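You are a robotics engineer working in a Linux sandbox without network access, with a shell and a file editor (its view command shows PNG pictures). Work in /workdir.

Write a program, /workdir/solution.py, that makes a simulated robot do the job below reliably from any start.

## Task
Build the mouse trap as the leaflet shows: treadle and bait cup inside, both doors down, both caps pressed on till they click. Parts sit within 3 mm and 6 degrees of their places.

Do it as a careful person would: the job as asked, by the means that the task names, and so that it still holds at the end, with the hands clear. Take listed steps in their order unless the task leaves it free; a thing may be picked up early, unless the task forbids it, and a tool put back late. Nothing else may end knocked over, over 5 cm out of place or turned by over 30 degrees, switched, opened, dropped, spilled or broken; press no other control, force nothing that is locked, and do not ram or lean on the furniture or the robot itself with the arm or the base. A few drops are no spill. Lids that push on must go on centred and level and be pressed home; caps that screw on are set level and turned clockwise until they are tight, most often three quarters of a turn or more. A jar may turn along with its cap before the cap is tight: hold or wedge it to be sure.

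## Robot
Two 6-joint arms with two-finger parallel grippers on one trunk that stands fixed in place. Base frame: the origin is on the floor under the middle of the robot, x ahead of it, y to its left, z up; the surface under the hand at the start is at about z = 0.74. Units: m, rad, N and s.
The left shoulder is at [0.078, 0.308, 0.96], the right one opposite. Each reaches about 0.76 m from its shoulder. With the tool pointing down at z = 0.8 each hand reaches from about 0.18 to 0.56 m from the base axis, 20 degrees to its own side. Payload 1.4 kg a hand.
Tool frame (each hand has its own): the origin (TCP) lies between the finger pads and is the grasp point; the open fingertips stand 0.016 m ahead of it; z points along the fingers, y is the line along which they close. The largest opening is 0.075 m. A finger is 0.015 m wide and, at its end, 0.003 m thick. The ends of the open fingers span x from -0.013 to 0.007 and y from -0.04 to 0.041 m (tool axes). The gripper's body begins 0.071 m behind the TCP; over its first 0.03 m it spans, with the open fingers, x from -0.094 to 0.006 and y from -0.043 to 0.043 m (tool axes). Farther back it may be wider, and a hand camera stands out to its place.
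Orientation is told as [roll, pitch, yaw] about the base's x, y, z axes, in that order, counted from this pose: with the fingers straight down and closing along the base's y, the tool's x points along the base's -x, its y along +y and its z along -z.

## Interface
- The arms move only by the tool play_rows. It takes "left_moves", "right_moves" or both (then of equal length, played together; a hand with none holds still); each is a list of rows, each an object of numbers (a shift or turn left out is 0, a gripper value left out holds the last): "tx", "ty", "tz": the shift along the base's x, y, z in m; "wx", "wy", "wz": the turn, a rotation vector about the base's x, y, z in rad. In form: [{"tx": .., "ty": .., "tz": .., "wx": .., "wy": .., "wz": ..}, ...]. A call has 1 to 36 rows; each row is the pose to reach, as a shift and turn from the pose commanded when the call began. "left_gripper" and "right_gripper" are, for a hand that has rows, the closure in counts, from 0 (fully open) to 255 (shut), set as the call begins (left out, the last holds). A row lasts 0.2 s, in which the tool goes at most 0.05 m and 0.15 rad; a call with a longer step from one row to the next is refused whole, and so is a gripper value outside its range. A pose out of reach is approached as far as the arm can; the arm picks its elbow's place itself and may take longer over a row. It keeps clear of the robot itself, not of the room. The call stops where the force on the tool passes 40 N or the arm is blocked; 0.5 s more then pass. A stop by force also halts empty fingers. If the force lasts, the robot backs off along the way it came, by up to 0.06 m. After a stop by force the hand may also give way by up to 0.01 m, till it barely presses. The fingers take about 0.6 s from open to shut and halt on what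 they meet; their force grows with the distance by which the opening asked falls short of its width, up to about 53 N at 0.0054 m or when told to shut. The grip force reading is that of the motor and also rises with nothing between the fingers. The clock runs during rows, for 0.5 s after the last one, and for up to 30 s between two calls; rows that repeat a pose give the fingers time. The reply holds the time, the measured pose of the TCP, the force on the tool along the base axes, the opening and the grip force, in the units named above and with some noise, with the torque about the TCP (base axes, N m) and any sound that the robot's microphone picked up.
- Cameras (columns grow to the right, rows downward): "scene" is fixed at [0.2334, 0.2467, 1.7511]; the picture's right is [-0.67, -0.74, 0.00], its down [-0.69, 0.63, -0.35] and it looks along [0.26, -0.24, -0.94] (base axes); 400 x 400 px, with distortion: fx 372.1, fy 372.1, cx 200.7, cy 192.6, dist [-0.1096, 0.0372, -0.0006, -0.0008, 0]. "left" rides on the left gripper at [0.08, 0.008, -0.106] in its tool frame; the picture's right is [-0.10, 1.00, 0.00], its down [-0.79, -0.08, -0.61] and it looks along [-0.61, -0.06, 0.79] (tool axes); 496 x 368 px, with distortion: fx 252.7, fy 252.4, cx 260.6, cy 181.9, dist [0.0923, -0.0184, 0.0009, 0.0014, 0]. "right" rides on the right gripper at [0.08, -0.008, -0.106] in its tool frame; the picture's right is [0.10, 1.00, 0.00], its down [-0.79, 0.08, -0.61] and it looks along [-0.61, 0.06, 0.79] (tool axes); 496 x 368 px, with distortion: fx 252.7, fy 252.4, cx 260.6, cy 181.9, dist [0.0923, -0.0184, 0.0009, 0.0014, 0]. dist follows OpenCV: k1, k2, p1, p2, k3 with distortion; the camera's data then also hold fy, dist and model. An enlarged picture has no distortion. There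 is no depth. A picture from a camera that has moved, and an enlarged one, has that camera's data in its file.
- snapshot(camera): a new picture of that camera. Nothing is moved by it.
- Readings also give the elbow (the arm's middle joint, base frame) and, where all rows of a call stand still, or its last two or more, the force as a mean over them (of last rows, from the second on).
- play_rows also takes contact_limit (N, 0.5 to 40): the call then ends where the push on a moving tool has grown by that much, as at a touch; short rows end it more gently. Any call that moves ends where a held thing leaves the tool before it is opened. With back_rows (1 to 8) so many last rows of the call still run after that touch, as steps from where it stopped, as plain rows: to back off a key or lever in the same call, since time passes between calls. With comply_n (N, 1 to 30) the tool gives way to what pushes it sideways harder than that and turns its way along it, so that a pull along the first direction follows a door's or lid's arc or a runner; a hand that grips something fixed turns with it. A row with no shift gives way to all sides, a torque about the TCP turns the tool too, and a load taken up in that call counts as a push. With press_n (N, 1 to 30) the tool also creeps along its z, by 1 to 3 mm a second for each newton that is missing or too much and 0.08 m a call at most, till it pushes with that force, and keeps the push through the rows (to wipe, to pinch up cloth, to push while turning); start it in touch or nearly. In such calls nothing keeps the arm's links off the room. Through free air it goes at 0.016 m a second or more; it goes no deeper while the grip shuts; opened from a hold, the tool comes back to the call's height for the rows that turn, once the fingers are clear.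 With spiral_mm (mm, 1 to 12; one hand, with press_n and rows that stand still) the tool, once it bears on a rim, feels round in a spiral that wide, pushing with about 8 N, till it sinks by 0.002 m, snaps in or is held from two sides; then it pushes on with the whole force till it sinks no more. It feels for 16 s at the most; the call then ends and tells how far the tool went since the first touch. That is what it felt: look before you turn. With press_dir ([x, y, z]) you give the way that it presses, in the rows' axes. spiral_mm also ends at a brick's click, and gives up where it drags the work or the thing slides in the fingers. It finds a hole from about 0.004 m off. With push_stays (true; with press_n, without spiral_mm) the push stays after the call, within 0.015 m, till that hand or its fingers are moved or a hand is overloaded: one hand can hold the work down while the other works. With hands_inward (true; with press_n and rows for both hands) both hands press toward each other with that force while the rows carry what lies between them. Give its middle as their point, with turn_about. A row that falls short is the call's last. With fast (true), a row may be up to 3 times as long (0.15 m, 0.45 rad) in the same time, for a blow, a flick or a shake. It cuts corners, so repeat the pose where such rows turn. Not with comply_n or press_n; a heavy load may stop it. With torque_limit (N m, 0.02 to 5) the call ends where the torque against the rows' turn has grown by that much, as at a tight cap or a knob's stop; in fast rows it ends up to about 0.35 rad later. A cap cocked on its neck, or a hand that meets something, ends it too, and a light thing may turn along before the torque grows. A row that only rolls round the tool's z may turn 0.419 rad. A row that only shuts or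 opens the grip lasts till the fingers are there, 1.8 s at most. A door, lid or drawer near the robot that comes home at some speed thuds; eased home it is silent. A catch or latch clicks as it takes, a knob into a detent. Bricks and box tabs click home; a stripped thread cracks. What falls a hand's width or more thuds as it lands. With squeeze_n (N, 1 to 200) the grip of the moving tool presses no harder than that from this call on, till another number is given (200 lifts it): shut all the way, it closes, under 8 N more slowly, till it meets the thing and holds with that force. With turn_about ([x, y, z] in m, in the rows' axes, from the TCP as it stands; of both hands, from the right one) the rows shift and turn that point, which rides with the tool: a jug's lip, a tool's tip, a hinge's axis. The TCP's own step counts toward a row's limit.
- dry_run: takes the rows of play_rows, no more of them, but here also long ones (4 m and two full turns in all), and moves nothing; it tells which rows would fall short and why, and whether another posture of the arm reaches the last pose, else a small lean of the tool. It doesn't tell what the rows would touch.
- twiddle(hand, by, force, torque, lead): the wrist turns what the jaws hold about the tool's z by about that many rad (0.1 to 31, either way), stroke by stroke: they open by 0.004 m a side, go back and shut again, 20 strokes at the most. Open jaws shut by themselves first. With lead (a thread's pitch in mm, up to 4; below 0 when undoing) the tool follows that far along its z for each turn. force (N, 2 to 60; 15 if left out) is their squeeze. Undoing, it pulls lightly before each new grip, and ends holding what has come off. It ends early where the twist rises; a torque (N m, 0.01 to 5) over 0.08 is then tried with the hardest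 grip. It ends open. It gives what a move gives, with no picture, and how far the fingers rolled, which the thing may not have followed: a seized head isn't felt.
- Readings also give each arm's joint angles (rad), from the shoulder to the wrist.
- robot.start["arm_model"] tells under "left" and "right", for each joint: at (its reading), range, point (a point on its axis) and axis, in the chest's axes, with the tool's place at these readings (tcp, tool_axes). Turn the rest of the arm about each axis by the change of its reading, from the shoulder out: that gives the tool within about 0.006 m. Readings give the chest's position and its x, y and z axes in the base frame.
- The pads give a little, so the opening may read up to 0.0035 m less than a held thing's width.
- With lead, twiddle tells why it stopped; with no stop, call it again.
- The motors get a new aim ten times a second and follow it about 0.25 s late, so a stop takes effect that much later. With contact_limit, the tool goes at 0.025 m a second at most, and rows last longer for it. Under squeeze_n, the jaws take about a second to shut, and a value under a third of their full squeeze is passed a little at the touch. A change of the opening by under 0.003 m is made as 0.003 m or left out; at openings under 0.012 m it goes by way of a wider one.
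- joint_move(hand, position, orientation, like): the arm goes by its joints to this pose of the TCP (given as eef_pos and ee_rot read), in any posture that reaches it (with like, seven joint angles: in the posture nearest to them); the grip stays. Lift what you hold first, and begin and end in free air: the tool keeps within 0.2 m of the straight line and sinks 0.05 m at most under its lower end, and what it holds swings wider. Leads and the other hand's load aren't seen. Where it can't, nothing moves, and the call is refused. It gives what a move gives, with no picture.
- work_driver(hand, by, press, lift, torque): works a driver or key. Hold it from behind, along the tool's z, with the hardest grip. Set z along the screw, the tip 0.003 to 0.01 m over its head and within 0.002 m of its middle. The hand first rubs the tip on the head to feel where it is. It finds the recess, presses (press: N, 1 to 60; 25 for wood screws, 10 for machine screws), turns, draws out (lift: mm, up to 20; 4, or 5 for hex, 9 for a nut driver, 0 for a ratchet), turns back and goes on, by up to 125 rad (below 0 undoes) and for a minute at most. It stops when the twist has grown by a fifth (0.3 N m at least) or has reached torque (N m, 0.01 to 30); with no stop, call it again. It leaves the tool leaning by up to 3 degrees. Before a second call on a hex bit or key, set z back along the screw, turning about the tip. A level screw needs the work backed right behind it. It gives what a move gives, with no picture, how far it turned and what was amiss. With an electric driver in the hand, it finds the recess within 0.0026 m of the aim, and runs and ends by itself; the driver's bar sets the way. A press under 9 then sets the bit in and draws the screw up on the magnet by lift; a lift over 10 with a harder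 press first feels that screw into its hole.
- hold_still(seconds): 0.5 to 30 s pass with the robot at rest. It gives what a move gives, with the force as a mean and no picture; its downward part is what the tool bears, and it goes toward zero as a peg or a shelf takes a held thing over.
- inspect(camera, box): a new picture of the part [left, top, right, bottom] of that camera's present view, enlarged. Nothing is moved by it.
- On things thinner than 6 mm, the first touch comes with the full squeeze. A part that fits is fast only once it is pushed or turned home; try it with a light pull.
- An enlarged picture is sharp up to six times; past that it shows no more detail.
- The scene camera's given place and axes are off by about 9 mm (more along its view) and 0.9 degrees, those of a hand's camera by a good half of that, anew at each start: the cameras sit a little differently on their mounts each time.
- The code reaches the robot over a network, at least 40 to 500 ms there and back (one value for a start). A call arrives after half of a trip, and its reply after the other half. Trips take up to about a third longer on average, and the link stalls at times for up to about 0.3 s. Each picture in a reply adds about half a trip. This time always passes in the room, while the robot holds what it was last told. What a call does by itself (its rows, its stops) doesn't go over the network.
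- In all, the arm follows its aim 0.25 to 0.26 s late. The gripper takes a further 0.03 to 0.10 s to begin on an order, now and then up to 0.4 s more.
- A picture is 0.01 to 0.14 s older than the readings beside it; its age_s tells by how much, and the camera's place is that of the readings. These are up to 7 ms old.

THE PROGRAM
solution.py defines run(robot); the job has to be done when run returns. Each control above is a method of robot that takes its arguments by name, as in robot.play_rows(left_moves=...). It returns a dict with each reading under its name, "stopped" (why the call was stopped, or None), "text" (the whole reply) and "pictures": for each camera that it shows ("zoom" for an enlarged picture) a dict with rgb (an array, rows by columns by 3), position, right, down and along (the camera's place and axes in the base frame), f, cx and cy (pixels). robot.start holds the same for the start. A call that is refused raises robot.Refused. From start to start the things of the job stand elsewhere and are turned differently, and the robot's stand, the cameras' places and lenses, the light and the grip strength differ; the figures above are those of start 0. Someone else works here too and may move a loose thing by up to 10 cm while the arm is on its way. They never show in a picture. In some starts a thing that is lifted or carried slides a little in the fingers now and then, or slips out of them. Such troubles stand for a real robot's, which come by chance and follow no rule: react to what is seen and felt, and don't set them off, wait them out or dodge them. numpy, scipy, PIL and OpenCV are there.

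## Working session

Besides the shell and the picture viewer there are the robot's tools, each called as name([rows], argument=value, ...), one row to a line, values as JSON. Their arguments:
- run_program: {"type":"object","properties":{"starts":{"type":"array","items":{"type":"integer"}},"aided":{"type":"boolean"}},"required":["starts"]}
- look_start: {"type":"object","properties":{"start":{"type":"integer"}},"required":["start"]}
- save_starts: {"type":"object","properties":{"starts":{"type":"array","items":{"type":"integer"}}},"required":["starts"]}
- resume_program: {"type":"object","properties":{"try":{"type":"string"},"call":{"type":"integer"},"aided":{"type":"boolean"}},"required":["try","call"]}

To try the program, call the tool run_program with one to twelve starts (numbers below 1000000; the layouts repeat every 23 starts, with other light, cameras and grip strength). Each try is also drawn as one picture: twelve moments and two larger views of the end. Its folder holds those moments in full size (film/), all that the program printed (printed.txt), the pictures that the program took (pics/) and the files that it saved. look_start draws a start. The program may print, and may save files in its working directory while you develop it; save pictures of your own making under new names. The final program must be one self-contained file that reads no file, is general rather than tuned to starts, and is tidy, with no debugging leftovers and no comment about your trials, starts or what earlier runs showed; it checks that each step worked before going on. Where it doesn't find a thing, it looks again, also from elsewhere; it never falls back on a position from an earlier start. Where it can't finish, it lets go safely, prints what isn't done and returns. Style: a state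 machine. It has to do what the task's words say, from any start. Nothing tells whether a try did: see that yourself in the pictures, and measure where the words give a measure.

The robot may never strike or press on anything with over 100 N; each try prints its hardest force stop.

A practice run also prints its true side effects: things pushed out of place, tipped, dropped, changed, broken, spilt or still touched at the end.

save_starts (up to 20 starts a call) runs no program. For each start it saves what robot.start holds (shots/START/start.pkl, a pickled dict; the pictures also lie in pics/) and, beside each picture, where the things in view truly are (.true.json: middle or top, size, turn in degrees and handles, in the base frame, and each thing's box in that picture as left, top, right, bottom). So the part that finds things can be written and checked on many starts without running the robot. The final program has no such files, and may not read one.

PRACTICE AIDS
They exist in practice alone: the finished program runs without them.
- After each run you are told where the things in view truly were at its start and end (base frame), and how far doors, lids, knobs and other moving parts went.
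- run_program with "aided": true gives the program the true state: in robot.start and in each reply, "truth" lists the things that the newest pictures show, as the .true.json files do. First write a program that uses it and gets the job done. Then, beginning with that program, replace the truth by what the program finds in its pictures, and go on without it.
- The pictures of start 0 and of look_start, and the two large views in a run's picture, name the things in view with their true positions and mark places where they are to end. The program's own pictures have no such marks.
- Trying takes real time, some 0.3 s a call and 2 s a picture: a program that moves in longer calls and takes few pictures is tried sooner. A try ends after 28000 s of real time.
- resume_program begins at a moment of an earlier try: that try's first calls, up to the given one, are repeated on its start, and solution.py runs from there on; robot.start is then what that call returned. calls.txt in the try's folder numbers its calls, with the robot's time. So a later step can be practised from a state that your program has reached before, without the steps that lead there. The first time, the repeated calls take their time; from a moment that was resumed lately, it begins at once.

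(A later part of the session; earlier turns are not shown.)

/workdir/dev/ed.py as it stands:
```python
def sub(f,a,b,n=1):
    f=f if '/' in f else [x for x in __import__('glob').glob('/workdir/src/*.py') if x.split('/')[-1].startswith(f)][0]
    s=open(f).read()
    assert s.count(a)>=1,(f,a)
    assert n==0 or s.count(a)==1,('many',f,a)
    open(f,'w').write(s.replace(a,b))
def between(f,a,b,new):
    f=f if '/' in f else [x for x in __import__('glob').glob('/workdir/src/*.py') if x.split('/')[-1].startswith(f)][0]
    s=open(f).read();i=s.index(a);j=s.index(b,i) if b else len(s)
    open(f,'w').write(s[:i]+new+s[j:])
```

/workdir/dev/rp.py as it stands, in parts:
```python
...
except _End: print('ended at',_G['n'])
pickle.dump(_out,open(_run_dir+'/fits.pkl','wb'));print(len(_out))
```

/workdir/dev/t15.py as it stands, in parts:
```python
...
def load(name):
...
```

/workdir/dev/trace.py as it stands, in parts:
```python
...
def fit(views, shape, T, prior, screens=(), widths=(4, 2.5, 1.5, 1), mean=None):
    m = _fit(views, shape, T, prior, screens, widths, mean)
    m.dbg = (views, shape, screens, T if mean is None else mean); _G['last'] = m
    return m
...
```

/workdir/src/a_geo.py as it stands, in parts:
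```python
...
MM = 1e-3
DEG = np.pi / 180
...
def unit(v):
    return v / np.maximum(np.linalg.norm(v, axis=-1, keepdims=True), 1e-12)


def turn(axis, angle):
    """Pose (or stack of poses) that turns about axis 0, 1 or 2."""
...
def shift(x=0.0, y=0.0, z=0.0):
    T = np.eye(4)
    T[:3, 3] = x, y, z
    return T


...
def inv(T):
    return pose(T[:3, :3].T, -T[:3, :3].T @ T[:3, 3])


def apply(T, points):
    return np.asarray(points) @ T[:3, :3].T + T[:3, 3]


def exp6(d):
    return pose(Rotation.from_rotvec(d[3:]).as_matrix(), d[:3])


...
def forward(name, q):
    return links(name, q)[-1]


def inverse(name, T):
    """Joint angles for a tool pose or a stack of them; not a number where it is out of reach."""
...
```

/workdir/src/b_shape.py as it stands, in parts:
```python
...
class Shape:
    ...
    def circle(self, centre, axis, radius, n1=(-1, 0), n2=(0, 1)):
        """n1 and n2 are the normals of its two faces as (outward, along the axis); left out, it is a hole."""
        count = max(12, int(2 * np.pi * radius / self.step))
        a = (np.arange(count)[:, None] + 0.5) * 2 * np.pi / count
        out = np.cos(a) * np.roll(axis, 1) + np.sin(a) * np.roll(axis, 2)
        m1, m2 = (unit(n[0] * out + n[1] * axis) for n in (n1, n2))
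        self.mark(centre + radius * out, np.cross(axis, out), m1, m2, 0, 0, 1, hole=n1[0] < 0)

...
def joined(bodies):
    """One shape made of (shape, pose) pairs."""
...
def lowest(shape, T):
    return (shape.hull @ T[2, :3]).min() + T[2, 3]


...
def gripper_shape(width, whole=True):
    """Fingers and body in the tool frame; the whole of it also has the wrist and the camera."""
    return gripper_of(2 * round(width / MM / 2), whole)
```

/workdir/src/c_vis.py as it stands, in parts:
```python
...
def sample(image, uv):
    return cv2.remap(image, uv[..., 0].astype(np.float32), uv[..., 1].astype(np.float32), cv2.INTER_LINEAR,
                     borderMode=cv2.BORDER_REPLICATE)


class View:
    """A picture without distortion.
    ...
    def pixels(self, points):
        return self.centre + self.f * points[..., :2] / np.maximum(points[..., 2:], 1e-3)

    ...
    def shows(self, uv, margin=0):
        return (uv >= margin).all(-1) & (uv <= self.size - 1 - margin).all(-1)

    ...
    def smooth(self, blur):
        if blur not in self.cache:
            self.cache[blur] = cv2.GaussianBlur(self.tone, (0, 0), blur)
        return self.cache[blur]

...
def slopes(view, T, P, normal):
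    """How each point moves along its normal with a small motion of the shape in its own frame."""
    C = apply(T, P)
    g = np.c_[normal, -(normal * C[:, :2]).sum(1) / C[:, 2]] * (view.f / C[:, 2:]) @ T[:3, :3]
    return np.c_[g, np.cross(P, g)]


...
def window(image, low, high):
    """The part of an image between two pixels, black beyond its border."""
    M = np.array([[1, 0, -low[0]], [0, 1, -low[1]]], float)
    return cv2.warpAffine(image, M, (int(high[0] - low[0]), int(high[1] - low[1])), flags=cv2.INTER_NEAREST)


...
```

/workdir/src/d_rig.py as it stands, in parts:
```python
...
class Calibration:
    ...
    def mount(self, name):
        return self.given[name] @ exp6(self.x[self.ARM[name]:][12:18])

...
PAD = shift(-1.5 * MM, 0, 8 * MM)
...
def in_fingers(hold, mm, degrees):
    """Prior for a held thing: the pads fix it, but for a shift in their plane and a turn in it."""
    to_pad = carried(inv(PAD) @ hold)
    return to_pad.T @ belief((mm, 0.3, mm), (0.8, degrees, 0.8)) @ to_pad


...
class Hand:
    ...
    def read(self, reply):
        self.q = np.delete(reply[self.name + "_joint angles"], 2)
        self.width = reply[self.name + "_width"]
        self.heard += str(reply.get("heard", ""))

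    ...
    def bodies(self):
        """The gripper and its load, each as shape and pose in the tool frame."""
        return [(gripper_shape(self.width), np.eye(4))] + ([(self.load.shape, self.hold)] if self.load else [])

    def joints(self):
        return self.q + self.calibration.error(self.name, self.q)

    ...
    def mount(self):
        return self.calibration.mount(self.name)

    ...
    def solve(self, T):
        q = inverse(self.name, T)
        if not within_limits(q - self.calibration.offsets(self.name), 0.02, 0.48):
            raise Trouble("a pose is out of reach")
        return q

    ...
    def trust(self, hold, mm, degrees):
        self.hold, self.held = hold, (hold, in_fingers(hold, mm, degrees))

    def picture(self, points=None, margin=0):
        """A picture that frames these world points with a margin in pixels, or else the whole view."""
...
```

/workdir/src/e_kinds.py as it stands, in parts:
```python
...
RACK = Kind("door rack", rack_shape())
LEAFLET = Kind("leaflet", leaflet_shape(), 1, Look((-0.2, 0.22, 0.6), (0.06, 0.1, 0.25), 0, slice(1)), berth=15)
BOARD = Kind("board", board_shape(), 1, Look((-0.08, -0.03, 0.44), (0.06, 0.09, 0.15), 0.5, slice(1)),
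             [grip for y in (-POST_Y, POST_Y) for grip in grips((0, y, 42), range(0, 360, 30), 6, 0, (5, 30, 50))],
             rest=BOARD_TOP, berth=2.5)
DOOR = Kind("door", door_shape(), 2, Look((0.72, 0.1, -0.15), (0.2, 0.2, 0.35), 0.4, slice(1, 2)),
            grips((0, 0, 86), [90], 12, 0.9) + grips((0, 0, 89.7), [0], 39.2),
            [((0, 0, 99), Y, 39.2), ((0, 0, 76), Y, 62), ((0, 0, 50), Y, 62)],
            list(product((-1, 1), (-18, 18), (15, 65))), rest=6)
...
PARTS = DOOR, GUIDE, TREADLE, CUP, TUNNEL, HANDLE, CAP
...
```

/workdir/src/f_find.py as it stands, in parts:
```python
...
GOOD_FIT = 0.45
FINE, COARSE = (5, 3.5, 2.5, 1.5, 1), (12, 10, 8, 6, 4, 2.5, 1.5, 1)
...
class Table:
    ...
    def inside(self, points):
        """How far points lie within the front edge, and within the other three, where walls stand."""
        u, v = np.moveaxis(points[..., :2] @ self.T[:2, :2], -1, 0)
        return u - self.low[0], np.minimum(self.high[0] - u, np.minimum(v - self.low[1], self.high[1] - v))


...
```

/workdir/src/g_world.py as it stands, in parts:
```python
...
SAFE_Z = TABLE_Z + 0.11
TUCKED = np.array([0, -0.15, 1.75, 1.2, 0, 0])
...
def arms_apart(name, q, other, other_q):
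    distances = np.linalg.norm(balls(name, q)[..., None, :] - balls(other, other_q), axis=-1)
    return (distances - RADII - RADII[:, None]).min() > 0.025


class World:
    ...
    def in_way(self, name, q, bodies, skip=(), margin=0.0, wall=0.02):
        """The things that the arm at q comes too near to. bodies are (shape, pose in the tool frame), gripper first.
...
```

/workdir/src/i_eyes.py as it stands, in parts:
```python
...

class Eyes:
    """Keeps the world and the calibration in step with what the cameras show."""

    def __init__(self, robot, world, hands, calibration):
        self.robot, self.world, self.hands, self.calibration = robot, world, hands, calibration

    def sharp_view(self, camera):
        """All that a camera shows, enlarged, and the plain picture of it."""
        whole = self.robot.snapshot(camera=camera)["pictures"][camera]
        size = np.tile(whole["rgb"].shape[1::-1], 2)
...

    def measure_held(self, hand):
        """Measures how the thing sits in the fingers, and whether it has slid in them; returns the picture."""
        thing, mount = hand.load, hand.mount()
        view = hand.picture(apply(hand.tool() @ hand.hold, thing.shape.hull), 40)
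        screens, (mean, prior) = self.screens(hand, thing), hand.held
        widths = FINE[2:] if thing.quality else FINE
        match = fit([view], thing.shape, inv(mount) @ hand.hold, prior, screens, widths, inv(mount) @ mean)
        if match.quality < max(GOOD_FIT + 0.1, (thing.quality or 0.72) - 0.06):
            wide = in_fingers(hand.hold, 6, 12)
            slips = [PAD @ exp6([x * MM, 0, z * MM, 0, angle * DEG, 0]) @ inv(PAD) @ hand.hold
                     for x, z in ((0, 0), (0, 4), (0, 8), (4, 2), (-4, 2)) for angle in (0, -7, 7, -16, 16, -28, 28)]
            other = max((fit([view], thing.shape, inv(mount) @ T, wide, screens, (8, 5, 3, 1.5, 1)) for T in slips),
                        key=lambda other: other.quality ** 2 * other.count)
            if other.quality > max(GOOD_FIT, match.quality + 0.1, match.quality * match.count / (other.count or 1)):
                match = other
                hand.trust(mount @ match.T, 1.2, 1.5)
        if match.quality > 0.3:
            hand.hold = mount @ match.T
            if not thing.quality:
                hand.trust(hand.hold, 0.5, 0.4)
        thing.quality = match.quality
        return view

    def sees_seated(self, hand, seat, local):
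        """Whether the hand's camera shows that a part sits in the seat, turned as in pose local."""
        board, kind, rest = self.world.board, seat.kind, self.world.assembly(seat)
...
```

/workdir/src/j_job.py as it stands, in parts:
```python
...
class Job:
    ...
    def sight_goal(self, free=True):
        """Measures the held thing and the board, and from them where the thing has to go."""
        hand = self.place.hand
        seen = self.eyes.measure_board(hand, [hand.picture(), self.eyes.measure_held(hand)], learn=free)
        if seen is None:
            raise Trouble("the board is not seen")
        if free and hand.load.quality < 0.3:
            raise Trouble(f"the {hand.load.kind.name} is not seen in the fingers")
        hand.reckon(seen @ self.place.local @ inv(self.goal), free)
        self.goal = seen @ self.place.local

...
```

```bash
cd /workdir/dev; (for s in 75 76 85 88 90 100 101 103 84; do python rp.py 035_start$s; done > /tmp/rpall.txt 2>&1 &) ; cat lib.py | head -30; cat > t30.py <<'E'
import os,sys,pickle,glob
os.environ["OMP_NUM_THREADS"]=os.environ["OPENBLAS_NUM_THREADS"]="1"
for f in sorted(glob.glob('/workdir/src/*.py')): exec(compile(open(f).read(),f,'exec'))
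np.set_printoptions(precision=2,suppress=True,linewidth=200)
KIND={k.name:k for k in PARTS+(BOARD,RACK,LEAFLET)}
def unpack(d):
    v=View(dict(rgb=cv2.imdecode(np.frombuffer(d['png'],np.uint8),1),f=d['f'],cx=d['centre'][0]+0.5,cy=d['centre'][1]+0.5,right=[1,0,0],down=[0,1,0],along=[0,0,1],position=[0,0,0]))
    def sh(r):
        if isinstance(r,str): return KIND[r].shape
        if r[0]=='gripper': return gripper_shape(r[1],False)
        return joined([(BOARD.shape,np.eye(4))]+[(KIND[n].shape,T) for n,T in r[1]])
    return v,[(sh(r),T,g) for r,T,g in d['screens']]
def fits(run,kind,tag='held'):
    for p in sorted(glob.glob(f'/workdir/runs/*{run}/fits.pkl')):
        for d in pickle.load(open(p,'rb')):
            if d['kind']==kind and d['tag']==tag and 'hold' in d: yield d
E
cat > t31.py <<'E'
exec(open('/workdir/dev/t30.py').read())
for d in list(fits('035_start74','door'))[:int(sys.argv[1])]:
    v,sc=unpack(d);T=inv(d['mount'])@d['hold']
    x=-np.sign(inv(T)[0,3])*-1
    zs=np.arange(-12,60,0.5)
    P=np.array([[(x*1.05,y,z) for y in np.arange(-18,19,3)] for z in zs])*MM
    uv=v.pixels(apply(T,P.reshape(-1,3))).reshape(len(zs),-1,2)
    prof=sample(v.smooth(1.0),uv)
    step=np.linalg.norm(uv[2:]-uv[:-2],axis=2)
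    sl=np.linalg.norm(prof[2:]-prof[:-2],axis=2)/step
    m=np.percentile(sl,40,axis=1)
    pk=[(zs[k+1],round(float(m[k]),2)) for k in range(1,len(m)-1) if m[k]>m[k-1] and m[k]>=m[k+1] and m[k]>0.05]
    print(d['k'],d['state'],'q%.2f'%d['hq'],'base %.3f'%np.median(m[60:]),pk[::-1][:5])
E
python t31.py 60
```

```text
import os
os.environ["OMP_NUM_THREADS"]=os.environ["OPENBLAS_NUM_THREADS"]="1"
import glob
for _f in sorted(glob.glob('/workdir/src/*.py'))+['/workdir/dev/dbg.py']: exec(compile(open(_f).read(),_f,'exec'))
122 lift q0.75 base 0.018 [(np.float64(9.5), 0.85), (np.float64(3.5), 0.79), (np.float64(-0.5), 2.14), (np.float64(-7.0), 2.78)]
124 carry q0.66 base 0.017 [(np.float64(22.0), 0.48), (np.float64(17.5), 0.65), (np.float64(15.0), 1.13), (np.float64(8.0), 1.37), (np.float64(0.0), 0.63)]
125 reroute q0.67 base 0.018 [(np.float64(22.0), 0.66), (np.float64(18.0), 0.84), (np.float64(15.0), 1.15), (np.float64(8.0), 1.39), (np.float64(0.0), 0.64)]
127 carry q0.60 base 0.019 [(np.float64(24.0), 1.2), (np.float64(19.0), 0.5), (np.float64(17.0), 0.59), (np.float64(10.0), 0.86), (np.float64(7.5), 0.97)]
128 carry q0.59 base 0.021 [(np.float64(23.5), 1.18), (np.float64(19.5), 0.8), (np.float64(17.0), 1.12), (np.float64(10.0), 0.96), (np.float64(7.5), 1.11)]
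130 line_up q0.62 base 0.033 [(np.float64(27.0), 1.14), (np.float64(24.0), 0.88), (np.float64(22.0), 1.14), (np.float64(15.5), 1.24), (np.float64(9.0), 0.74)]
132 line_up q0.58 base 0.026 [(np.float64(25.0), 1.64), (np.float64(23.5), 0.61), (np.float64(20.5), 0.2), (np.float64(16.0), 0.75), (np.float64(13.5), 1.07)]
134 line_up q0.60 base 0.029 [(np.float64(22.5), 1.15), (np.float64(16.5), 0.78), (np.float64(14.5), 1.02), (np.float64(11.5), 0.21), (np.float64(8.0), 1.13)]
136 line_up q0.68 base 0.033 [(np.float64(33.0), 0.06), (np.float64(24.5), 1.59), (np.float64(22.5), 0.78), (np.float64(16.0), 1.13), (np.float64(9.5), 0.79)]
138 insert q0.68 base 0.050 [(np.float64(47.0), 0.05), (np.float64(43.5), 0.06), (np.float64(37.0), 0.07), (np.float64(32.0), 0.07), (np.float64(30.0), 0.06)]
140 line_up q0.68 base 0.033 [(np.float64(31.5), 0.06), (np.float64(23.0), 1.08), (np.float64(16.5), 1.13), (np.float64(10.0), 0.85), (np.float64(0.0), 0.37)]
142 insert q0.68 base 0.049 [(np.float64(47.0), 0.05), (np.float64(44.0), 0.06), (np.float64(36.5), 0.07), (np.float64(32.0), 0.09), (np.float64(30.0), 0.06)]
144 line_up q0.62 base 0.031 [(np.float64(28.5), 0.11), (np.float64(25.0), 1.25), (np.float64(22.5), 1.03), (np.float64(19.5), 0.18), (np.float64(15.5), 1.05)]
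146 line_up q0.63 base 0.033 [(np.float64(47.0), 0.05), (np.float64(29.5), 0.08), (np.float64(26.5), 1.21), (np.float64(24.0), 0.92), (np.float64(21.5), 1.25)]
148 line_up q0.58 base 0.029 [(np.float64(24.5), 1.08), (np.float64(19.5), 0.71), (np.float64(17.5), 1.15), (np.float64(12.0), 1.08), (np.float64(4.5), 0.7)]
150 insert q0.68 base 0.075 [(np.float64(55.0), 0.07), (np.float64(54.0), 0.06), (np.float64(53.0), 0.06), (np.float64(47.5), 0.06), (np.float64(42.0), 0.1)]
152 insert q0.69 base 0.080 [(np.float64(58.0), 0.06), (np.float64(55.5), 0.07), (np.float64(53.5), 0.06), (np.float64(52.0), 0.06), (np.float64(46.5), 0.07)]
154 insert q0.70 base 0.076 [(np.float64(58.0), 0.07), (np.float64(55.0), 0.07), (np.float64(54.0), 0.07), (np.float64(48.0), 0.06), (np.float64(43.5), 0.1)]
156 line_up q0.61 base 0.030 [(np.float64(21.0), 0.86), (np.float64(15.5), 1.08), (np.float64(13.0), 1.23), (np.float64(7.5), 1.56), (np.float64(0.0), 0.73)]
158 line_up q0.68 base 0.025 [(np.float64(24.5), 0.2), (np.float64(22.0), 0.72), (np.float64(17.0), 0.68), (np.float64(9.5), 1.46), (np.float64(5.0), 0.16)]
160 line_up q0.67 base 0.031 [(np.float64(23.5), 1.89), (np.float64(21.0), 1.04), (np.float64(16.5), 1.32), (np.float64(9.5), 0.79), (np.float64(-0.5), 0.39)]
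162 insert q0.70 base 0.049 [(np.float64(49.0), 0.05), (np.float64(44.0), 0.07), (np.float64(37.5), 0.06), (np.float64(31.5), 0.08), (np.float64(23.0), 1.15)]
164 line_up q0.68 base 0.031 [(np.float64(32.5), 0.05), (np.float64(23.5), 1.68), (np.float64(21.0), 0.95), (np.float64(16.5), 1.28), (np.float64(9.5), 0.8)]
166 line_up q0.58 base 0.027 [(np.float64(22.0), 1.15), (np.float64(18.5), 0.15), (np.float64(15.5), 0.73), (np.float64(13.0), 1.22), (np.float64(7.5), 1.21)]
168 line_up q0.67 base 0.031 [(np.float64(37.5), 0.05), (np.float64(32.0), 0.05), (np.float64(23.5), 1.86), (np.float64(21.0), 0.74), (np.float64(16.5), 1.23)]
170 line_up q0.65 base 0.033 [(np.float64(44.5), 0.05), (np.float64(25.0), 0.93), (np.float64(23.5), 0.8), (np.float64(22.5), 0.76), (np.float64(20.5), 1.11)]
172 line_up q0.64 base 0.033 [(np.float64(34.0), 0.06), (np.float64(25.5), 1.31), (np.float64(22.5), 0.83), (np.float64(20.0), 0.81), (np.float64(16.0), 1.47)]
174 insert q0.66 base 0.050 [(np.float64(46.0), 0.06), (np.float64(44.5), 0.06), (np.float64(42.0), 0.05), (np.float64(37.0), 0.07), (np.float64(31.5), 0.09)]
176 line_up q0.66 base 0.031 [(np.float64(33.0), 0.06), (np.float64(24.0), 0.99), (np.float64(17.0), 0.94), (np.float64(9.5), 0.81), (np.float64(4.5), 0.14)]
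178 line_up q0.59 base 0.026 [(np.float64(21.5), 1.02), (np.float64(18.5), 0.97), (np.float64(16.0), 0.97), (np.float64(11.5), 0.22), (np.float64(8.0), 0.95)]
180 line_up q0.67 base 0.032 [(np.float64(33.0), 0.05), (np.float64(24.5), 0.99), (np.float64(20.0), 0.18), (np.float64(16.0), 1.14), (np.float64(9.5), 0.72)]
182 insert q0.69 base 0.052 [(np.float64(46.5), 0.06), (np.float64(45.5), 0.06), (np.float64(44.0), 0.07), (np.float64(37.5), 0.05), (np.float64(36.0), 0.05)]
184 line_up q0.68 base 0.031 [(np.float64(37.0), 0.05), (np.float64(23.5), 1.14), (np.float64(19.5), 0.18), (np.float64(16.5), 1.12), (np.float64(9.5), 1.02)]
186 line_up q0.61 base 0.033 [(np.float64(26.5), 1.22), (np.float64(25.5), 1.26), (np.float64(23.0), 1.35), (np.float64(20.0), 0.2), (np.float64(18.5), 0.22)]
188 line_up q0.60 base 0.028 [(np.float64(24.5), 1.22), (np.float64(20.5), 0.72), (np.float64(18.0), 1.1), (np.float64(15.5), 0.17), (np.float64(11.5), 1.48)]
190 line_up q0.61 base 0.031 [(np.float64(45.5), 0.05), (np.float64(25.5), 1.41), (np.float64(22.5), 0.95), (np.float64(15.5), 1.44), (np.float64(9.0), 0.71)]
192 line_up q0.62 base 0.034 [(np.float64(31.0), 0.06), (np.float64(27.0), 1.2), (np.float64(25.0), 0.77), (np.float64(22.5), 0.76), (np.float64(20.0), 0.2)]
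194 insert q0.72 base 0.080 [(np.float64(58.0), 0.06), (np.float64(57.0), 0.06), (np.float64(55.5), 0.07), (np.float64(53.5), 0.08), (np.float64(48.5), 0.06)]
196 insert q0.68 base 0.066 [(np.float64(58.5), 0.05), (np.float64(56.0), 0.06), (np.float64(55.0), 0.06), (np.float64(54.0), 0.07), (np.float64(50.5), 0.05)]
198 insert q0.70 base 0.079 [(np.float64(58.0), 0.05), (np.float64(56.5), 0.06), (np.float64(53.5), 0.07), (np.float64(48.5), 0.06), (np.float64(47.5), 0.06)]
200 line_up q0.61 base 0.034 [(np.float64(30.0), 0.08), (np.float64(26.0), 1.65), (np.float64(23.5), 0.98), (np.float64(20.5), 0.16), (np.float64(19.5), 0.17)]
202 insert q0.64 base 0.072 [(np.float64(57.5), 0.06), (np.float64(56.0), 0.05), (np.float64(53.5), 0.07), (np.float64(47.5), 0.05), (np.float64(46.0), 0.05)]
204 insert q0.65 base 0.070 [(np.float64(58.5), 0.05), (np.float64(57.0), 0.05), (np.float64(55.0), 0.05), (np.float64(54.0), 0.06), (np.float64(52.0), 0.06)]
206 insert q0.66 base 0.076 [(np.float64(57.0), 0.08), (np.float64(54.0), 0.07), (np.float64(52.0), 0.05), (np.float64(47.5), 0.06), (np.float64(43.5), 0.08)]
208 line_up q0.60 base 0.032 [(np.float64(26.5), 1.45), (np.float64(24.5), 0.79), (np.float64(21.5), 0.2), (np.float64(20.0), 0.16), (np.float64(19.0), 0.23)]
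210 insert q0.60 base 0.050 [(np.float64(48.5), 0.05), (np.float64(46.5), 0.06), (np.float64(43.5), 0.06), (np.float64(39.0), 0.05), (np.float64(34.0), 0.08)]
212 line_up q0.61 base 0.035 [(np.float64(46.5), 0.06), (np.float64(39.0), 0.05), (np.float64(27.5), 0.15), (np.float64(25.0), 0.98), (np.float64(22.5), 0.3)]
214 line_up q0.63 base 0.036 [(np.float64(49.0), 0.05), (np.float64(45.0), 0.06), (np.float64(34.5), 0.05), (np.float64(33.5), 0.06), (np.float64(25.0), 0.87)]
216 insert q0.62 base 0.049 [(np.float64(48.5), 0.05), (np.float64(46.0), 0.06), (np.float64(44.5), 0.05), (np.float64(38.5), 0.06), (np.float64(34.0), 0.06)]
218 reroute q0.67 base 0.019 [(np.float64(0.0), 1.03)]
220 carry q0.60 base 0.018 [(np.float64(-0.5), 0.51), (np.float64(-3.0), 0.54), (np.float64(-9.0), 0.08)]
221 carry q0.59 base 0.017 [(np.float64(-0.5), 0.52), (np.float64(-5.5), 1.13)]
223 line_up q0.61 base 0.022 [(np.float64(30.5), 0.06), (np.float64(29.0), 0.05), (np.float64(16.0), 0.06), (np.float64(4.5), 1.39), (np.float64(-0.5), 0.48)]
225 line_up q0.58 base 0.020 [(np.float64(12.5), 0.06), (np.float64(11.5), 0.05), (np.float64(0.0), 1.3), (np.float64(-5.5), 0.23)]
227 insert q0.71 base 0.024 [(np.float64(40.0), 1.02), (np.float64(13.5), 0.06), (np.float64(12.5), 0.05), (np.float64(-0.5), 1.33), (np.float64(-5.0), 0.18)]
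234 lift q0.74 base 0.018 [(np.float64(0.0), 1.38), (np.float64(-5.5), 0.06), (np.float64(-9.5), 2.82)]
236 carry q0.75 base 0.015 [(np.float64(0.0), 0.98)]
237 carry q0.77 base 0.016 [(np.float64(0.0), 1.14), (np.float64(-8.0), 1.38)]
239 line_up q0.70 base 0.017 [(np.float64(6.0), 0.31), (np.float64(2.5), 1.68), (np.float64(-0.5), 0.61), (np.float64(-3.0), 2.08), (np.float64(-9.0), 0.58)]
241 line_up q0.67 base 0.017 [(np.float64(3.5), 0.24), (np.float64(0.0), 1.35), (np.float64(-7.5), 0.7), (np.float64(-10.5), 2.06)]
```

```bash
cd /workdir/dev; cat ed.py; grep -n "FINE\b.*=\|GOOD_FIT =" ../src/*.py | head; cat > e1.py <<'E'
from ed import *
sub('i', '''class Eyes:
''', '''def face_end(view, T):
    """The height on a door at about pose T at which its blank face ends in the picture, or None."""
    heights, side = np.arange(45, -15, -0.5) * MM, np.copysign(1.05 * MM, inv(T)[0, 3])
    uv = view.pixels(np.array([apply(T, [(side, y * MM, z) for y in range(-18, 19, 3)]) for z in heights]))
    pitch = np.linalg.norm(uv[2:] - uv[:-2], axis=2)
    if pitch.min() < 0.3 or not view.shows(uv[heights > -3 * MM]).all():
        return None
    face = sample(view.smooth(1.0), uv)
    slope = np.median(np.linalg.norm(face[2:] - face[:-2], axis=2) / pitch, axis=1)
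    return next((z for z, a, b in zip(heights[1:], slope, slope[1:]) if a > max(b, 0.2)), None)


class Eyes:
''')
E
PYTHONPATH=. python e1.py; cat > t31.py <<'E'
exec(open('/workdir/dev/t30.py').read())
for run in sys.argv[1:]:
  out=[]
  for d in fits(run,'door'):
    if d['state'] in('insert','unjam') or abs(d['hold'][1,1])<0.9: continue
    v,sc=unpack(d);T=inv(d['mount'])@d['hold'];z=face_end(v,T)
    out.append('%d:%s'%(d['k'],'-' if z is None else '%.1f'%(z/MM)))
  print(run,' '.join(out))
E
python t31.py 035_start74 035_start86; cat /tmp/rpall.txt
```

```text
def sub(f,a,b,n=1):
    f=f if '/' in f else [x for x in __import__('glob').glob('/workdir/src/*.py') if x.split('/')[-1].startswith(f)][0]
    s=open(f).read()
    assert s.count(a)>=1,(f,a)
    assert n==0 or s.count(a)==1,('many',f,a)
    open(f,'w').write(s.replace(a,b))
def between(f,a,b,new):
    f=f if '/' in f else [x for x in __import__('glob').glob('/workdir/src/*.py') if x.split('/')[-1].startswith(f)][0]
    s=open(f).read();i=s.index(a);j=s.index(b,i) if b else len(s)
    open(f,'w').write(s[:i]+new+s[j:])
../src/f_find.py:5:GOOD_FIT = 0.45
../src/f_find.py:6:FINE, COARSE = (5, 3.5, 2.5, 1.5, 1), (12, 10, 8, 6, 4, 2.5, 1.5, 1)
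035_start74 122:9.5 124:22.0 125:22.0 127:24.5 128:23.0 130:26.5 132:25.0 134:22.5 136:24.5 140:22.5 144:25.0 146:26.5 148:24.5 156:21.5 158:24.5 160:23.5 164:23.5 166:22.0 168:23.5 170:25.0 172:25.5 176:24.0 178:22.0 180:24.5 184:23.5 186:26.5 188:24.5 190:25.5 192:27.0 200:26.0 208:26.5 212:25.0 214:25.0 218:0.0 220:0.0 221:0.0 223:4.0 225:0.0 234:0.0 236:0.0 237:0.0 239:6.0 241:3.0 243:3.5
035_start86 137:0.0 139:0.5 140:0.0 142:0.0 144:3.5 146:2.0 155:0.0 157:0.0 158:0.0 160:3.5 162:3.0
```

```bash
cd /workdir/dev; cat > t32.py <<'E'
exec(open('/workdir/dev/t30.py').read())
ims=[]
for a in sys.argv[1:]:
  run,ks=a.split(':');ks=list(map(int,ks.split(',')))
  for d in fits(run,'door'):
    if d['k'] in ks:
        v,sc=unpack(d);T=inv(d['mount'])@d['hold'];s=np.copysign(1.05*MM,inv(T)[0,3])
        c=v.pixels(apply(T,np.array([s,0,0])));k=3
        im=cv2.resize(window(np.ascontiguousarray(np.clip(v.rgb[:,:,::-1]*1.3,0,255).astype(np.uint8)),(c-[85,45]).round(),(c+[85,45]).round()),None,fx=k,fy=k,interpolation=cv2.INTER_CUBIC)
        for y in(-28,28,0):
            p=(v.pixels(apply(T,np.array([s,y*MM,0])))-(c-[85,45]).round()+0.5)*k-0.5
            cv2.circle(im,tuple(np.rint(p).astype(int).tolist()),2,(255,0,255),-1)
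        im=np.ascontiguousarray(im[::-1,::-1]);cv2.putText(im,str(d['k']),(4,16),0,0.5,(0,255,255),1);ims.append(im)
while len(ims)%3: ims.append(ims[0]*0)
cv2.imwrite('o.png',np.vstack([np.hstack(ims[i:i+3]) for i in range(0,len(ims),3)]))
E
python t32.py 035_start74:223,237,239,241,243 035_start86:142,144,146,160
```

```text
(no output)
```

View /workdir/dev/o.png

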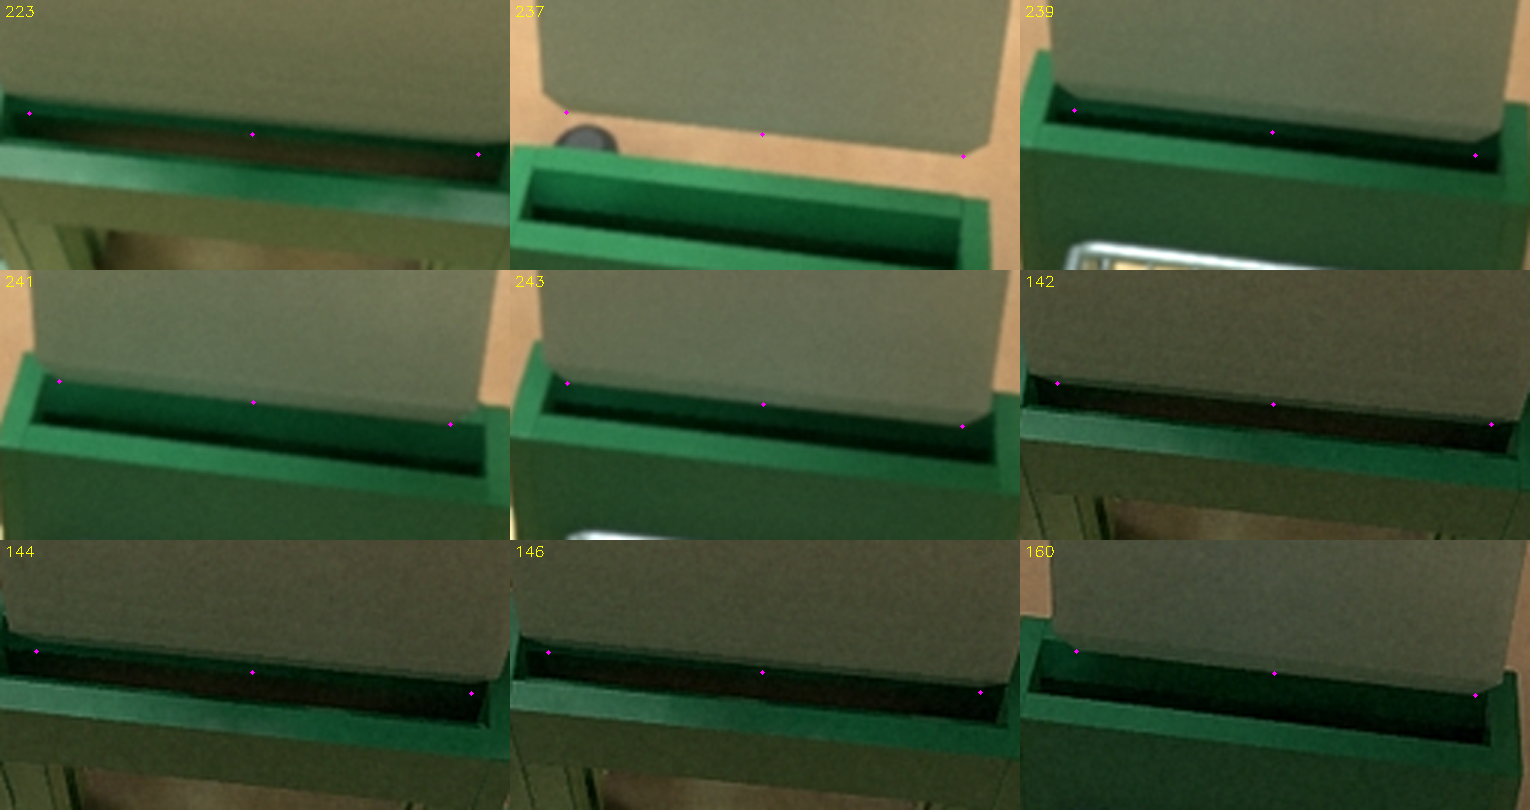

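```bash
cd /workdir/dev; cat > e1.py <<'E'
from ed import *
between('i', 'def face_end(view, T):', 'class Eyes:', '''def door_foot(view, T):
    """The pixel of the foot of a door at about pose T, or None: where its blank face ends, whatever edges lie behind."""
    heights, side = np.arange(45, -15, -0.5) * MM, np.copysign(1.05 * MM, inv(T)[0, 3])
    uv = view.pixels(np.array([apply(T, [(side, y * MM, z) for y in range(-18, 19, 3)]) for z in heights]))
    pitch = np.linalg.norm(uv[2:] - uv[:-2], axis=2)
    if pitch.min() < 0.3 or not view.shows(uv[heights > -3 * MM]).all():
        return None
    face = sample(view.smooth(1.0), uv)
    slope = np.median(np.linalg.norm(face[2:] - face[:-2], axis=2) / pitch, axis=1)
    ends = [z for k, z in enumerate(heights[1:-2]) if slope[k] > max(slope[k + 1], 0.2, 0.4 * slope[k:k + 10].max())]
    return view.pixels(apply(T, ends[0] * Z)) if ends else None


''')
sub('i', '''    def measure_held(self, hand):
        """Measures how the thing sits in the fingers, and whether it has slid in them; returns the picture."""''',
'''    def measure_held(self, hand, free=True):
        """Measures how the thing sits in the fingers, in free air or not, and whether it has slid; returns the picture."""''')
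sub('i', '''                hand.trust(mount @ match.T, 1.2, 1.5)
        if match.quality > 0.3:''', '''                hand.trust(mount @ match.T, 1.2, 1.5)
        if free and thing.kind is DOOR and abs(hand.hold[1, 1]) > 0.9 and (foot := door_foot(view, match.T)) is not None:
            swings = PAD @ turn(1, np.linspace(-15, 15, 151) * DEG) @ inv(PAD) @ mount @ match.T
            misses = np.linalg.norm(view.pixels(apply(inv(mount), swings[:, :3, 3])) - foot, axis=1)
            hold = swings[np.argmin(misses)]
            other = fit([view], thing.shape, inv(mount) @ hold, in_fingers(hold, 1.2, 1.5), screens, FINE[3:])
            if misses[75] > misses.min() + 1.5 and other.quality > max(GOOD_FIT, match.quality - 0.08):
                match = other
                hand.trust(mount @ match.T, 0.5, 0.4)
        if match.quality > 0.3:''')
sub('j', '[hand.picture(), self.eyes.measure_held(hand)]', '[hand.picture(), self.eyes.measure_held(hand, free)]')
E
PYTHONPATH=. python e1.py; sed -i 's/_wrap(Eyes, .measure_held., lambda s, r, h:/_wrap(Eyes, "measure_held", lambda s, r, h, *a:/' trace.py; grep -n "def apply" -A3 ../src/a_geo.py; cat > t31.py <<'E'
exec(open('/workdir/dev/t30.py').read())
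for run in sys.argv[1:]:
  out=[]
  for d in fits(run,'door'):
    if d['state'] in('insert','unjam') or abs(d['hold'][1,1])<0.9: continue
    view,screens=unpack(d);mount=d['mount'];T=inv(mount)@d['hold'];foot=door_foot(view,T)
    if foot is None: out.append('%d:-'%d['k']);continue
    swings = PAD @ turn(1, np.linspace(-15, 15, 151) * DEG) @ inv(PAD) @ mount @ T
    misses = np.linalg.norm(view.pixels(apply(inv(mount), swings[:, :3, 3])) - foot, axis=1)
    hold = swings[np.argmin(misses)]
    other = fit([view], DOOR.shape, inv(mount) @ hold, in_fingers(hold, 1.2, 1.5), screens, FINE[3:])
    take=misses[75] > misses.min() + 1.5 and other.quality > max(GOOD_FIT, d['hq'] - 0.08)
    x=((mount@(other.T if take else T))[0,3])/MM
    out.append('%d:%s%.1f'%(d['k'],'*' if take else '?' if misses[75] > misses.min() + 1.5 else '',x)+('(%.1f q%.2f>%.2f)'%(d['hold'][0,3]/MM,d['hq'],other.quality) if misses[75] > misses.min() + 1.5 else ''))
  print(run,' '.join(out))
E
python t31.py 035_start74 035_start86 035_start75 035_start76; cat /tmp/rpall.txt
```

```text
64:def apply(T, points):
65-    return np.asarray(points) @ T[:3, :3].T + T[:3, 3]
66-
67-
035_start74 122:?-0.3(-0.3 q0.75>0.66) 124:?4.7(4.7 q0.66>0.29) 125:?4.7(4.7 q0.67>0.31) 127:?6.2(6.2 q0.60>0.32) 128:?5.7(5.7 q0.59>0.44) 130:?8.1(8.1 q0.62>0.32) 132:?6.2(6.2 q0.58>0.42) 134:?5.0(5.0 q0.60>0.37) 136:?6.1(6.1 q0.68>0.38) 140:?5.2(5.2 q0.68>0.43) 144:?7.4(7.4 q0.62>0.35) 146:?7.7(7.7 q0.63>0.42) 148:?6.5(6.5 q0.58>0.38) 156:?3.1(3.1 q0.61>0.37) 158:?4.0(4.0 q0.68>0.34) 160:?5.0(5.0 q0.67>0.37) 164:?5.4(5.4 q0.68>0.30) 166:?3.9(3.9 q0.58>0.35) 168:?4.6(4.6 q0.67>0.39) 170:?5.9(5.9 q0.65>0.28) 172:?6.4(6.4 q0.64>0.28) 176:?5.3(5.3 q0.66>0.28) 178:?3.4(3.4 q0.59>0.29) 180:?5.4(5.4 q0.67>0.32) 184:?4.5(4.5 q0.68>0.37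) 186:?6.9(6.9 q0.61>0.28) 188:?5.3(5.3 q0.60>0.31) 190:?6.7(6.7 q0.61>0.28) 192:?7.2(7.2 q0.62>0.27) 200:?5.2(5.2 q0.61>0.26) 208:?3.9(3.9 q0.60>0.23) 212:?3.0(3.0 q0.61>0.27) 214:?3.3(3.3 q0.63>0.26) 218:-6.9 220:-6.6 221:-6.5 223:*-5.4(-5.4 q0.61>0.62) 225:-6.6 234:38.4 236:38.5 237:38.5 239:*38.7(40.4 q0.70>0.67) 241:38.7 243:38.7
035_start86 137:-1.7 139:-1.7 140:-1.7 142:-1.7 144:*-1.6(-0.4 q0.67>0.64) 146:*-0.7(-0.8 q0.68>0.68) 155:39.6 157:39.7 158:39.7 160:39.7 162:39.8
035_start75 
035_start76 
```

```bash
cd /workdir/dev; cat > e1.py <<'E'
from ed import *
between('i', 'def door_foot(view, T):', 'class Eyes:', '''def refit_door(view, T, prior, screens):
    """A new fit for a door whose blank face does not end at its foot in pose T, or None. Edges behind it mislead a fit."""
    heights, side = np.arange(45, -15, -0.5) * MM, np.copysign(1.05 * MM, inv(T)[0, 3])
    uv = view.pixels(np.array([apply(T, [(side, y * MM, z) for y in range(-18, 19, 3)]) for z in heights]))
    pitch = np.linalg.norm(uv[2:] - uv[:-2], axis=2)
    if pitch.min() < 0.3 or not view.shows(uv[heights > -3 * MM]).all():
        return None
    face = sample(view.smooth(1.0), uv)
    slope = np.median(np.linalg.norm(face[2:] - face[:-2], axis=2) / pitch, axis=1)
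    end = next((z for k, z in enumerate(heights[1:-2]) if slope[k] > max(slope[k + 1], 0.2, 0.4 * slope[k:k + 10].max())), 0)
    miss = view.pixels(apply(T, end * Z)) - view.pixels(T[:3, 3])
    if np.linalg.norm(miss) < 1.5:
        return None
    J = slopes(view, T, np.zeros((1, 3)), unit(miss)[None])[0]
    prior = prior + 30 * np.outer(J, J)
    return fit([view], DOOR.shape, T @ exp6(np.linalg.solve(prior, 30 * J * np.linalg.norm(miss))), prior, screens, FINE)


''')
between('i', '        if free and thing.kind is DOOR and abs', '        if match.quality > 0.3:', '''        if free and thing.kind is DOOR and abs(hand.hold[1, 1]) > 0.9:
            other = refit_door(view, match.T, in_fingers(hand.hold, 2, 6), screens)
            if other and other.quality > max(GOOD_FIT, match.quality - 0.12):
                match = other
                hand.trust(mount @ match.T, 0.5, 0.4)
''')
E
PYTHONPATH=. python e1.py; cat > t31.py <<'E'
exec(open('/workdir/dev/t30.py').read())
for run in sys.argv[1:]:
  out=[]
  for d in fits(run,'door'):
    if d['state'] in('insert','unjam') or abs(d['hold'][1,1])<0.9: continue
    view,screens=unpack(d);mount=d['mount'];T=inv(mount)@d['hold']
    other=refit_door(view,T,in_fingers(d['hold'],2,6),screens)
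    take=other and other.quality > max(GOOD_FIT, d['hq'] - 0.12)
    x=((mount@(other.T if take else T))[[0,2],3])/MM
    out.append('%d:%s%.1f,%.0f'%(d['k'],'*' if take else '?' if other else '',*x)+('(%.1f q%.2f>%.2f)'%(d['hold'][0,3]/MM,d['hq'],other.quality) if other else ''))
  print(run,' '.join(out))
E
python t31.py 035_start74 035_start86 035_start75 035_start76; cat /tmp/rpall.txt
```

```text
035_start74 122:*-3.1,105(-0.3 q0.75>0.66) 124:*-3.2,106(4.7 q0.66>0.55) 125:?4.7,113(4.7 q0.67>0.55) 127:*-3.4,107(6.2 q0.60>0.54) 128:*-3.1,106(5.7 q0.59>0.61) 130:*-2.9,107(8.1 q0.62>0.61) 132:*-3.4,106(6.2 q0.58>0.59) 134:*-3.4,106(5.0 q0.60>0.59) 136:*-3.3,106(6.1 q0.68>0.59) 140:*-3.3,107(5.2 q0.68>0.57) 144:*-2.9,107(7.4 q0.62>0.59) 146:*-2.9,106(7.7 q0.63>0.55) 148:*-3.2,107(6.5 q0.58>0.58) 156:*-4.3,106(3.1 q0.61>0.59) 158:?4.0,113(4.0 q0.68>0.54) 160:*-3.8,107(5.0 q0.67>0.60) 164:?5.4,112(5.4 q0.68>0.56) 166:*-4.1,107(3.9 q0.58>0.57) 168:*-4.1,106(4.6 q0.67>0.59) 170:*-3.9,107(5.9 q0.65>0.59) 172:*-4.0,107(6.4 q0.64>0.55) 176:?5.3,112(5.3 q0.66>0.52) 178:*-5.1,108(3.4 q0.59>0.56) 180:?5.4,112(5.4 q0.67>0.53) 184:?4.5,112(4.5 q0.68>0.53) 186:*-5.0,109(6.9 q0.61>0.58) 188:*-4.6,107(5.3 q0.60>0.54) 190:*-4.4,108(6.7 q0.61>0.56) 192:*-4.7,108(7.2 q0.62>0.52) 200:*-5.9,109(5.2 q0.61>0.53) 208:*-7.5,109(3.9 q0.60>0.49) 212:*-6.6,107(3.0 q0.61>0.51) 214:?3.3,113(3.3 q0.63>0.49) 218:-6.9,105 220:-6.6,105 221:-6.5,105 223:*-6.4,105(-5.4 q0.61>0.57) 225:-6.6,105 234:38.4,100 236:38.5,100 237:38.5,100 239:*38.7,100(40.4 q0.70>0.68) 241:38.7,100 243:38.7,100
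035_start86 137:-1.7,108 139:-1.7,109 140:-1.7,109 142:-1.7,109 144:*-1.7,108(-0.4 q0.67>0.63) 146:*-1.5,108(-0.8 q0.68>0.64) 155:39.6,100 157:39.7,100 158:39.7,100 160:39.7,100 162:39.8,100
035_start75 
035_start76 
The trap is built.
calls 707 cpu 160
127
```

```bash
cd /workdir/dev; grep -n "MOVE\|TROUBLE\|STOP\|REROUTE" ../runs/035_start84/notes.txt | cut -c1-170 | head -24; cat wl.py | head -40; cat /tmp/rpall.txt
```

```text
38:[102 139s] MOVE treadle right lean 12 w4 cost 0.1 0.0 [ 0.3309 -0.0028] -> [ 0.45  -0.325]
60:[138 203s] MOVE board left lean 5 w6 cost 0.0 0.0 [0.4472 0.2184] -> [0.325 0.   ]
83:[172 265s] MOVE treadle right lean 0 w4 cost 0.0 0.2 [ 0.4496 -0.3275] -> [ 0.5 -0.3]
99:[193 301s] TROUBLE there is no clear way
103:[207 314s] REROUTE cpu 39
114:[226 350s] MOVE treadle right lean 0 w4 cost 0.0 0.2 [ 0.4484 -0.3263] -> [ 0.525 -0.3  ]
128:[245 385s] TROUBLE there is no clear way
132:[259 398s] REROUTE cpu 49
143:[278 436s] MOVE treadle right lean 0 w4 cost 0.0 0.1 [ 0.4485 -0.3256] -> [ 0.275 -0.3  ]
158:[309 492s] STOP stopped in row 2 (right hand): the force on the tool passed its limit at 46 N (the readings are from after the
164:[314 499s] MOVE treadle right lean 0 w4 cost 0.1 0.1 [ 0.2731 -0.302 ] -> seat
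205:[358 576s] MOVE cup left lean 12 w24 cost 0.0 0.0 [0.3038 0.4275] -> seat
246:[402 654s] MOVE guide left lean 12 w16 cost 0.0 0.0 [0.399  0.4274] -> seat
287:[445 725s] MOVE guide left lean 12 w16 cost 0.0 0.1 [0.3565 0.3775] -> seat
337:[498 797s] MOVE tunnel left lean 12 w56 cost 0.4 0.4 [0.3848 0.5451] -> seat
376:[555 897s] MOVE door right lean 12 w39 cost 0.1 0.1 [ 0.459  -0.1414] -> seat
421:[620 996s] MOVE door right lean 24 w39 cost 0.4 0.3 [ 0.4606 -0.1981] -> seat
474:[690 1095s] MOVE handle right lean 12 w13 cost 0.2 0.0 [ 0.3274 -0.2349] -> seat
519:[737 1174s] MOVE cap left lean 12 w15 cost 0.0 0.0 [0.2245 0.1632] -> seat
563:[782 1270s] MOVE cap left lean 12 w15 cost 0.0 0.0 [0.2406 0.2546] -> seat
exec(open('/workdir/dev/lib.py').read())
K={k.name:k for k in PARTS+(BOARD,LEAFLET)}
class R: pass
def world(s):
    d=pickle.load(open(f'/workdir/dev/sv/{s}.pkl','rb'));r=R();r.start=d['start'];cal=Calibration(np.eye(4));hands=[Hand(r,n,cal) for n in SIDE]
    for h in hands: h.q=REST.copy()
    W=World();f=f'/workdir/dev/sv/{s}.room'
    if not os.path.exists(f):
        w=View(d['whole']);tb=Table();tb.take_in(w,w.T);v=stitched(d['whole'],d['tiles']);si=Sight(v,v.T,tb);L=si.search(LEAFLET);si.cover(LEAFLET.shape,L);B=si.search(BOARD)
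        tB=truepose([t for t in d['things'] if 'board' in t['name']][0]);T=inv(v.T)@B
        m=fit([v],BOARD.shape,T,belief(15,1),widths=(4,3,2,1.2,1));cam=tB@inv(m.T);tb=Table();tb.take_in(w,cam)
        pickle.dump((tb.cells,Sight(v,cam,tb).search(LEAFLET)),open(f,'wb'))
    cells,L=pickle.load(open(f,'rb'));W.table.include(cells);W.add(LEAFLET,L)
    for t in d['things']:
        k=K.get(t['name'].split()[-1])
        if k and k is not LEAFLET:
            th=W.add(k,truepose(t))
            if k is BOARD: W.board=th
    return W,hands,Planner(W,hands),cal
The trap is built.
calls 707 cpu 160
127
```

```bash
cd /workdir/dev; cat > t33.py <<'E'
import sys
src=open('/workdir/dev/rp.py').read().replace("pickle.dump(_out,open(_run_dir+'/fits.pkl','wb'));print(len(_out))","")
exec(src)
j=_job[0];h=j.place.hand;W=j.world;start,goal=j.exit[-1],j.place.upper[-1]
print(start,goal);other=j.other(h);bodies=h.bodies();skip=[h.load]
ends=forward(h.name,np.array([start,goal]));print(ends[:,:3,3])
floor=min([SAFE_Z-0.025]+[lowest(s,T@at)-0.005 for s,at in bodies for T in ends])
raised = [inverse(h.name, shift(z=z) @ ends) for z in (0.025, 0.06)]
tucked = [[q + share * (TUCKED - q) * [0, 1, 1, 1, 0, 0] for q in (start, goal)] for share in (0.1, 0.2, 0.4, 0.7, 1)]
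for via in [[]]+raised+tucked:
    way=[*via,goal];out=[]
    for a,b in zip([start]+way,way):
        for q in np.linspace(a,b,int((np.abs(b - a) * [2, 2, 2, 1, 1, 0.6]).max() / 0.1) + 2)[1:]:
            T=forward(h.name,q);hit=W.in_way(h.name,q,bodies,skip,0.002,0.012)
            out.append(''.join(t.kind.name[:2] for t in hit)+('F' if min(lowest(s,T@at) for s,at in bodies)<floor else '')+('' if arms_apart(h.name,q,other.name,other.joints()) else 'A') or '.')
        out.append('|')
    print(' '.join(out))
print([(t.kind.name,t.T[:2,3].round(2)) for t in W.things], W.table.inside(ends[:,:3,3]))
E
python t33.py 035_start84 193 2>&1 | tail -14
```

```text
carry: there is no clear way
ended at 193
[-0.0636  0.6734  1.3358  1.1324  1.5708 -0.0654] [ 0.094   0.7161  1.2639  1.1615  1.5708 -1.4768]
[[ 0.4471 -0.3275  0.8764]
 [ 0.5    -0.3025  0.8764]]
. . . . . ro ro . . |
. . | . . . . . ro ro . . | . . |
. . . . . | . . . . . ro ro . . | . . . . . |
. . | . . . . . ro ro . . | . . |
. . . . | . . . . . ro ro . . | . . . . |
. . . . . . . | . . . . . ro ro ro . | . . . . . . . |
. . . . . . . . . . . . | . . . . . ro ro ro . | . . . . . . . . . . . . . |
. . . . . . . . . . . . . . . . . | . . . . . ro ro ro ro | ro . . . . . . . . . . . . . . . . . |
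[("robot's frame", array([0., 0.])), ('board', array([0.32, 0.  ])), ('leaflet', array([0.69, 0.16])), ('door', array([ 0.46, -0.14])), ('door rack', array([ 0.46, -0.14])), ('door', array([ 0.46, -0.2 ])), ('door rack', array([ 0.46, -0.2 ])), ('guide', array([0.4 , 0.43])), ('guide', array([0.36, 0.38])), ('treadle', array([ 0.45, -0.33])), ('cup', array([0.3 , 0.43])), ('tunnel', array([0.38, 0.55])), ('cap', array([0.24, 0.25])), ('cap', array([0.22, 0.16])), ('handle', array([ 0.33, -0.23]))] (array([0.245 , 0.2984]), array([0.1071, 0.1312]))
```

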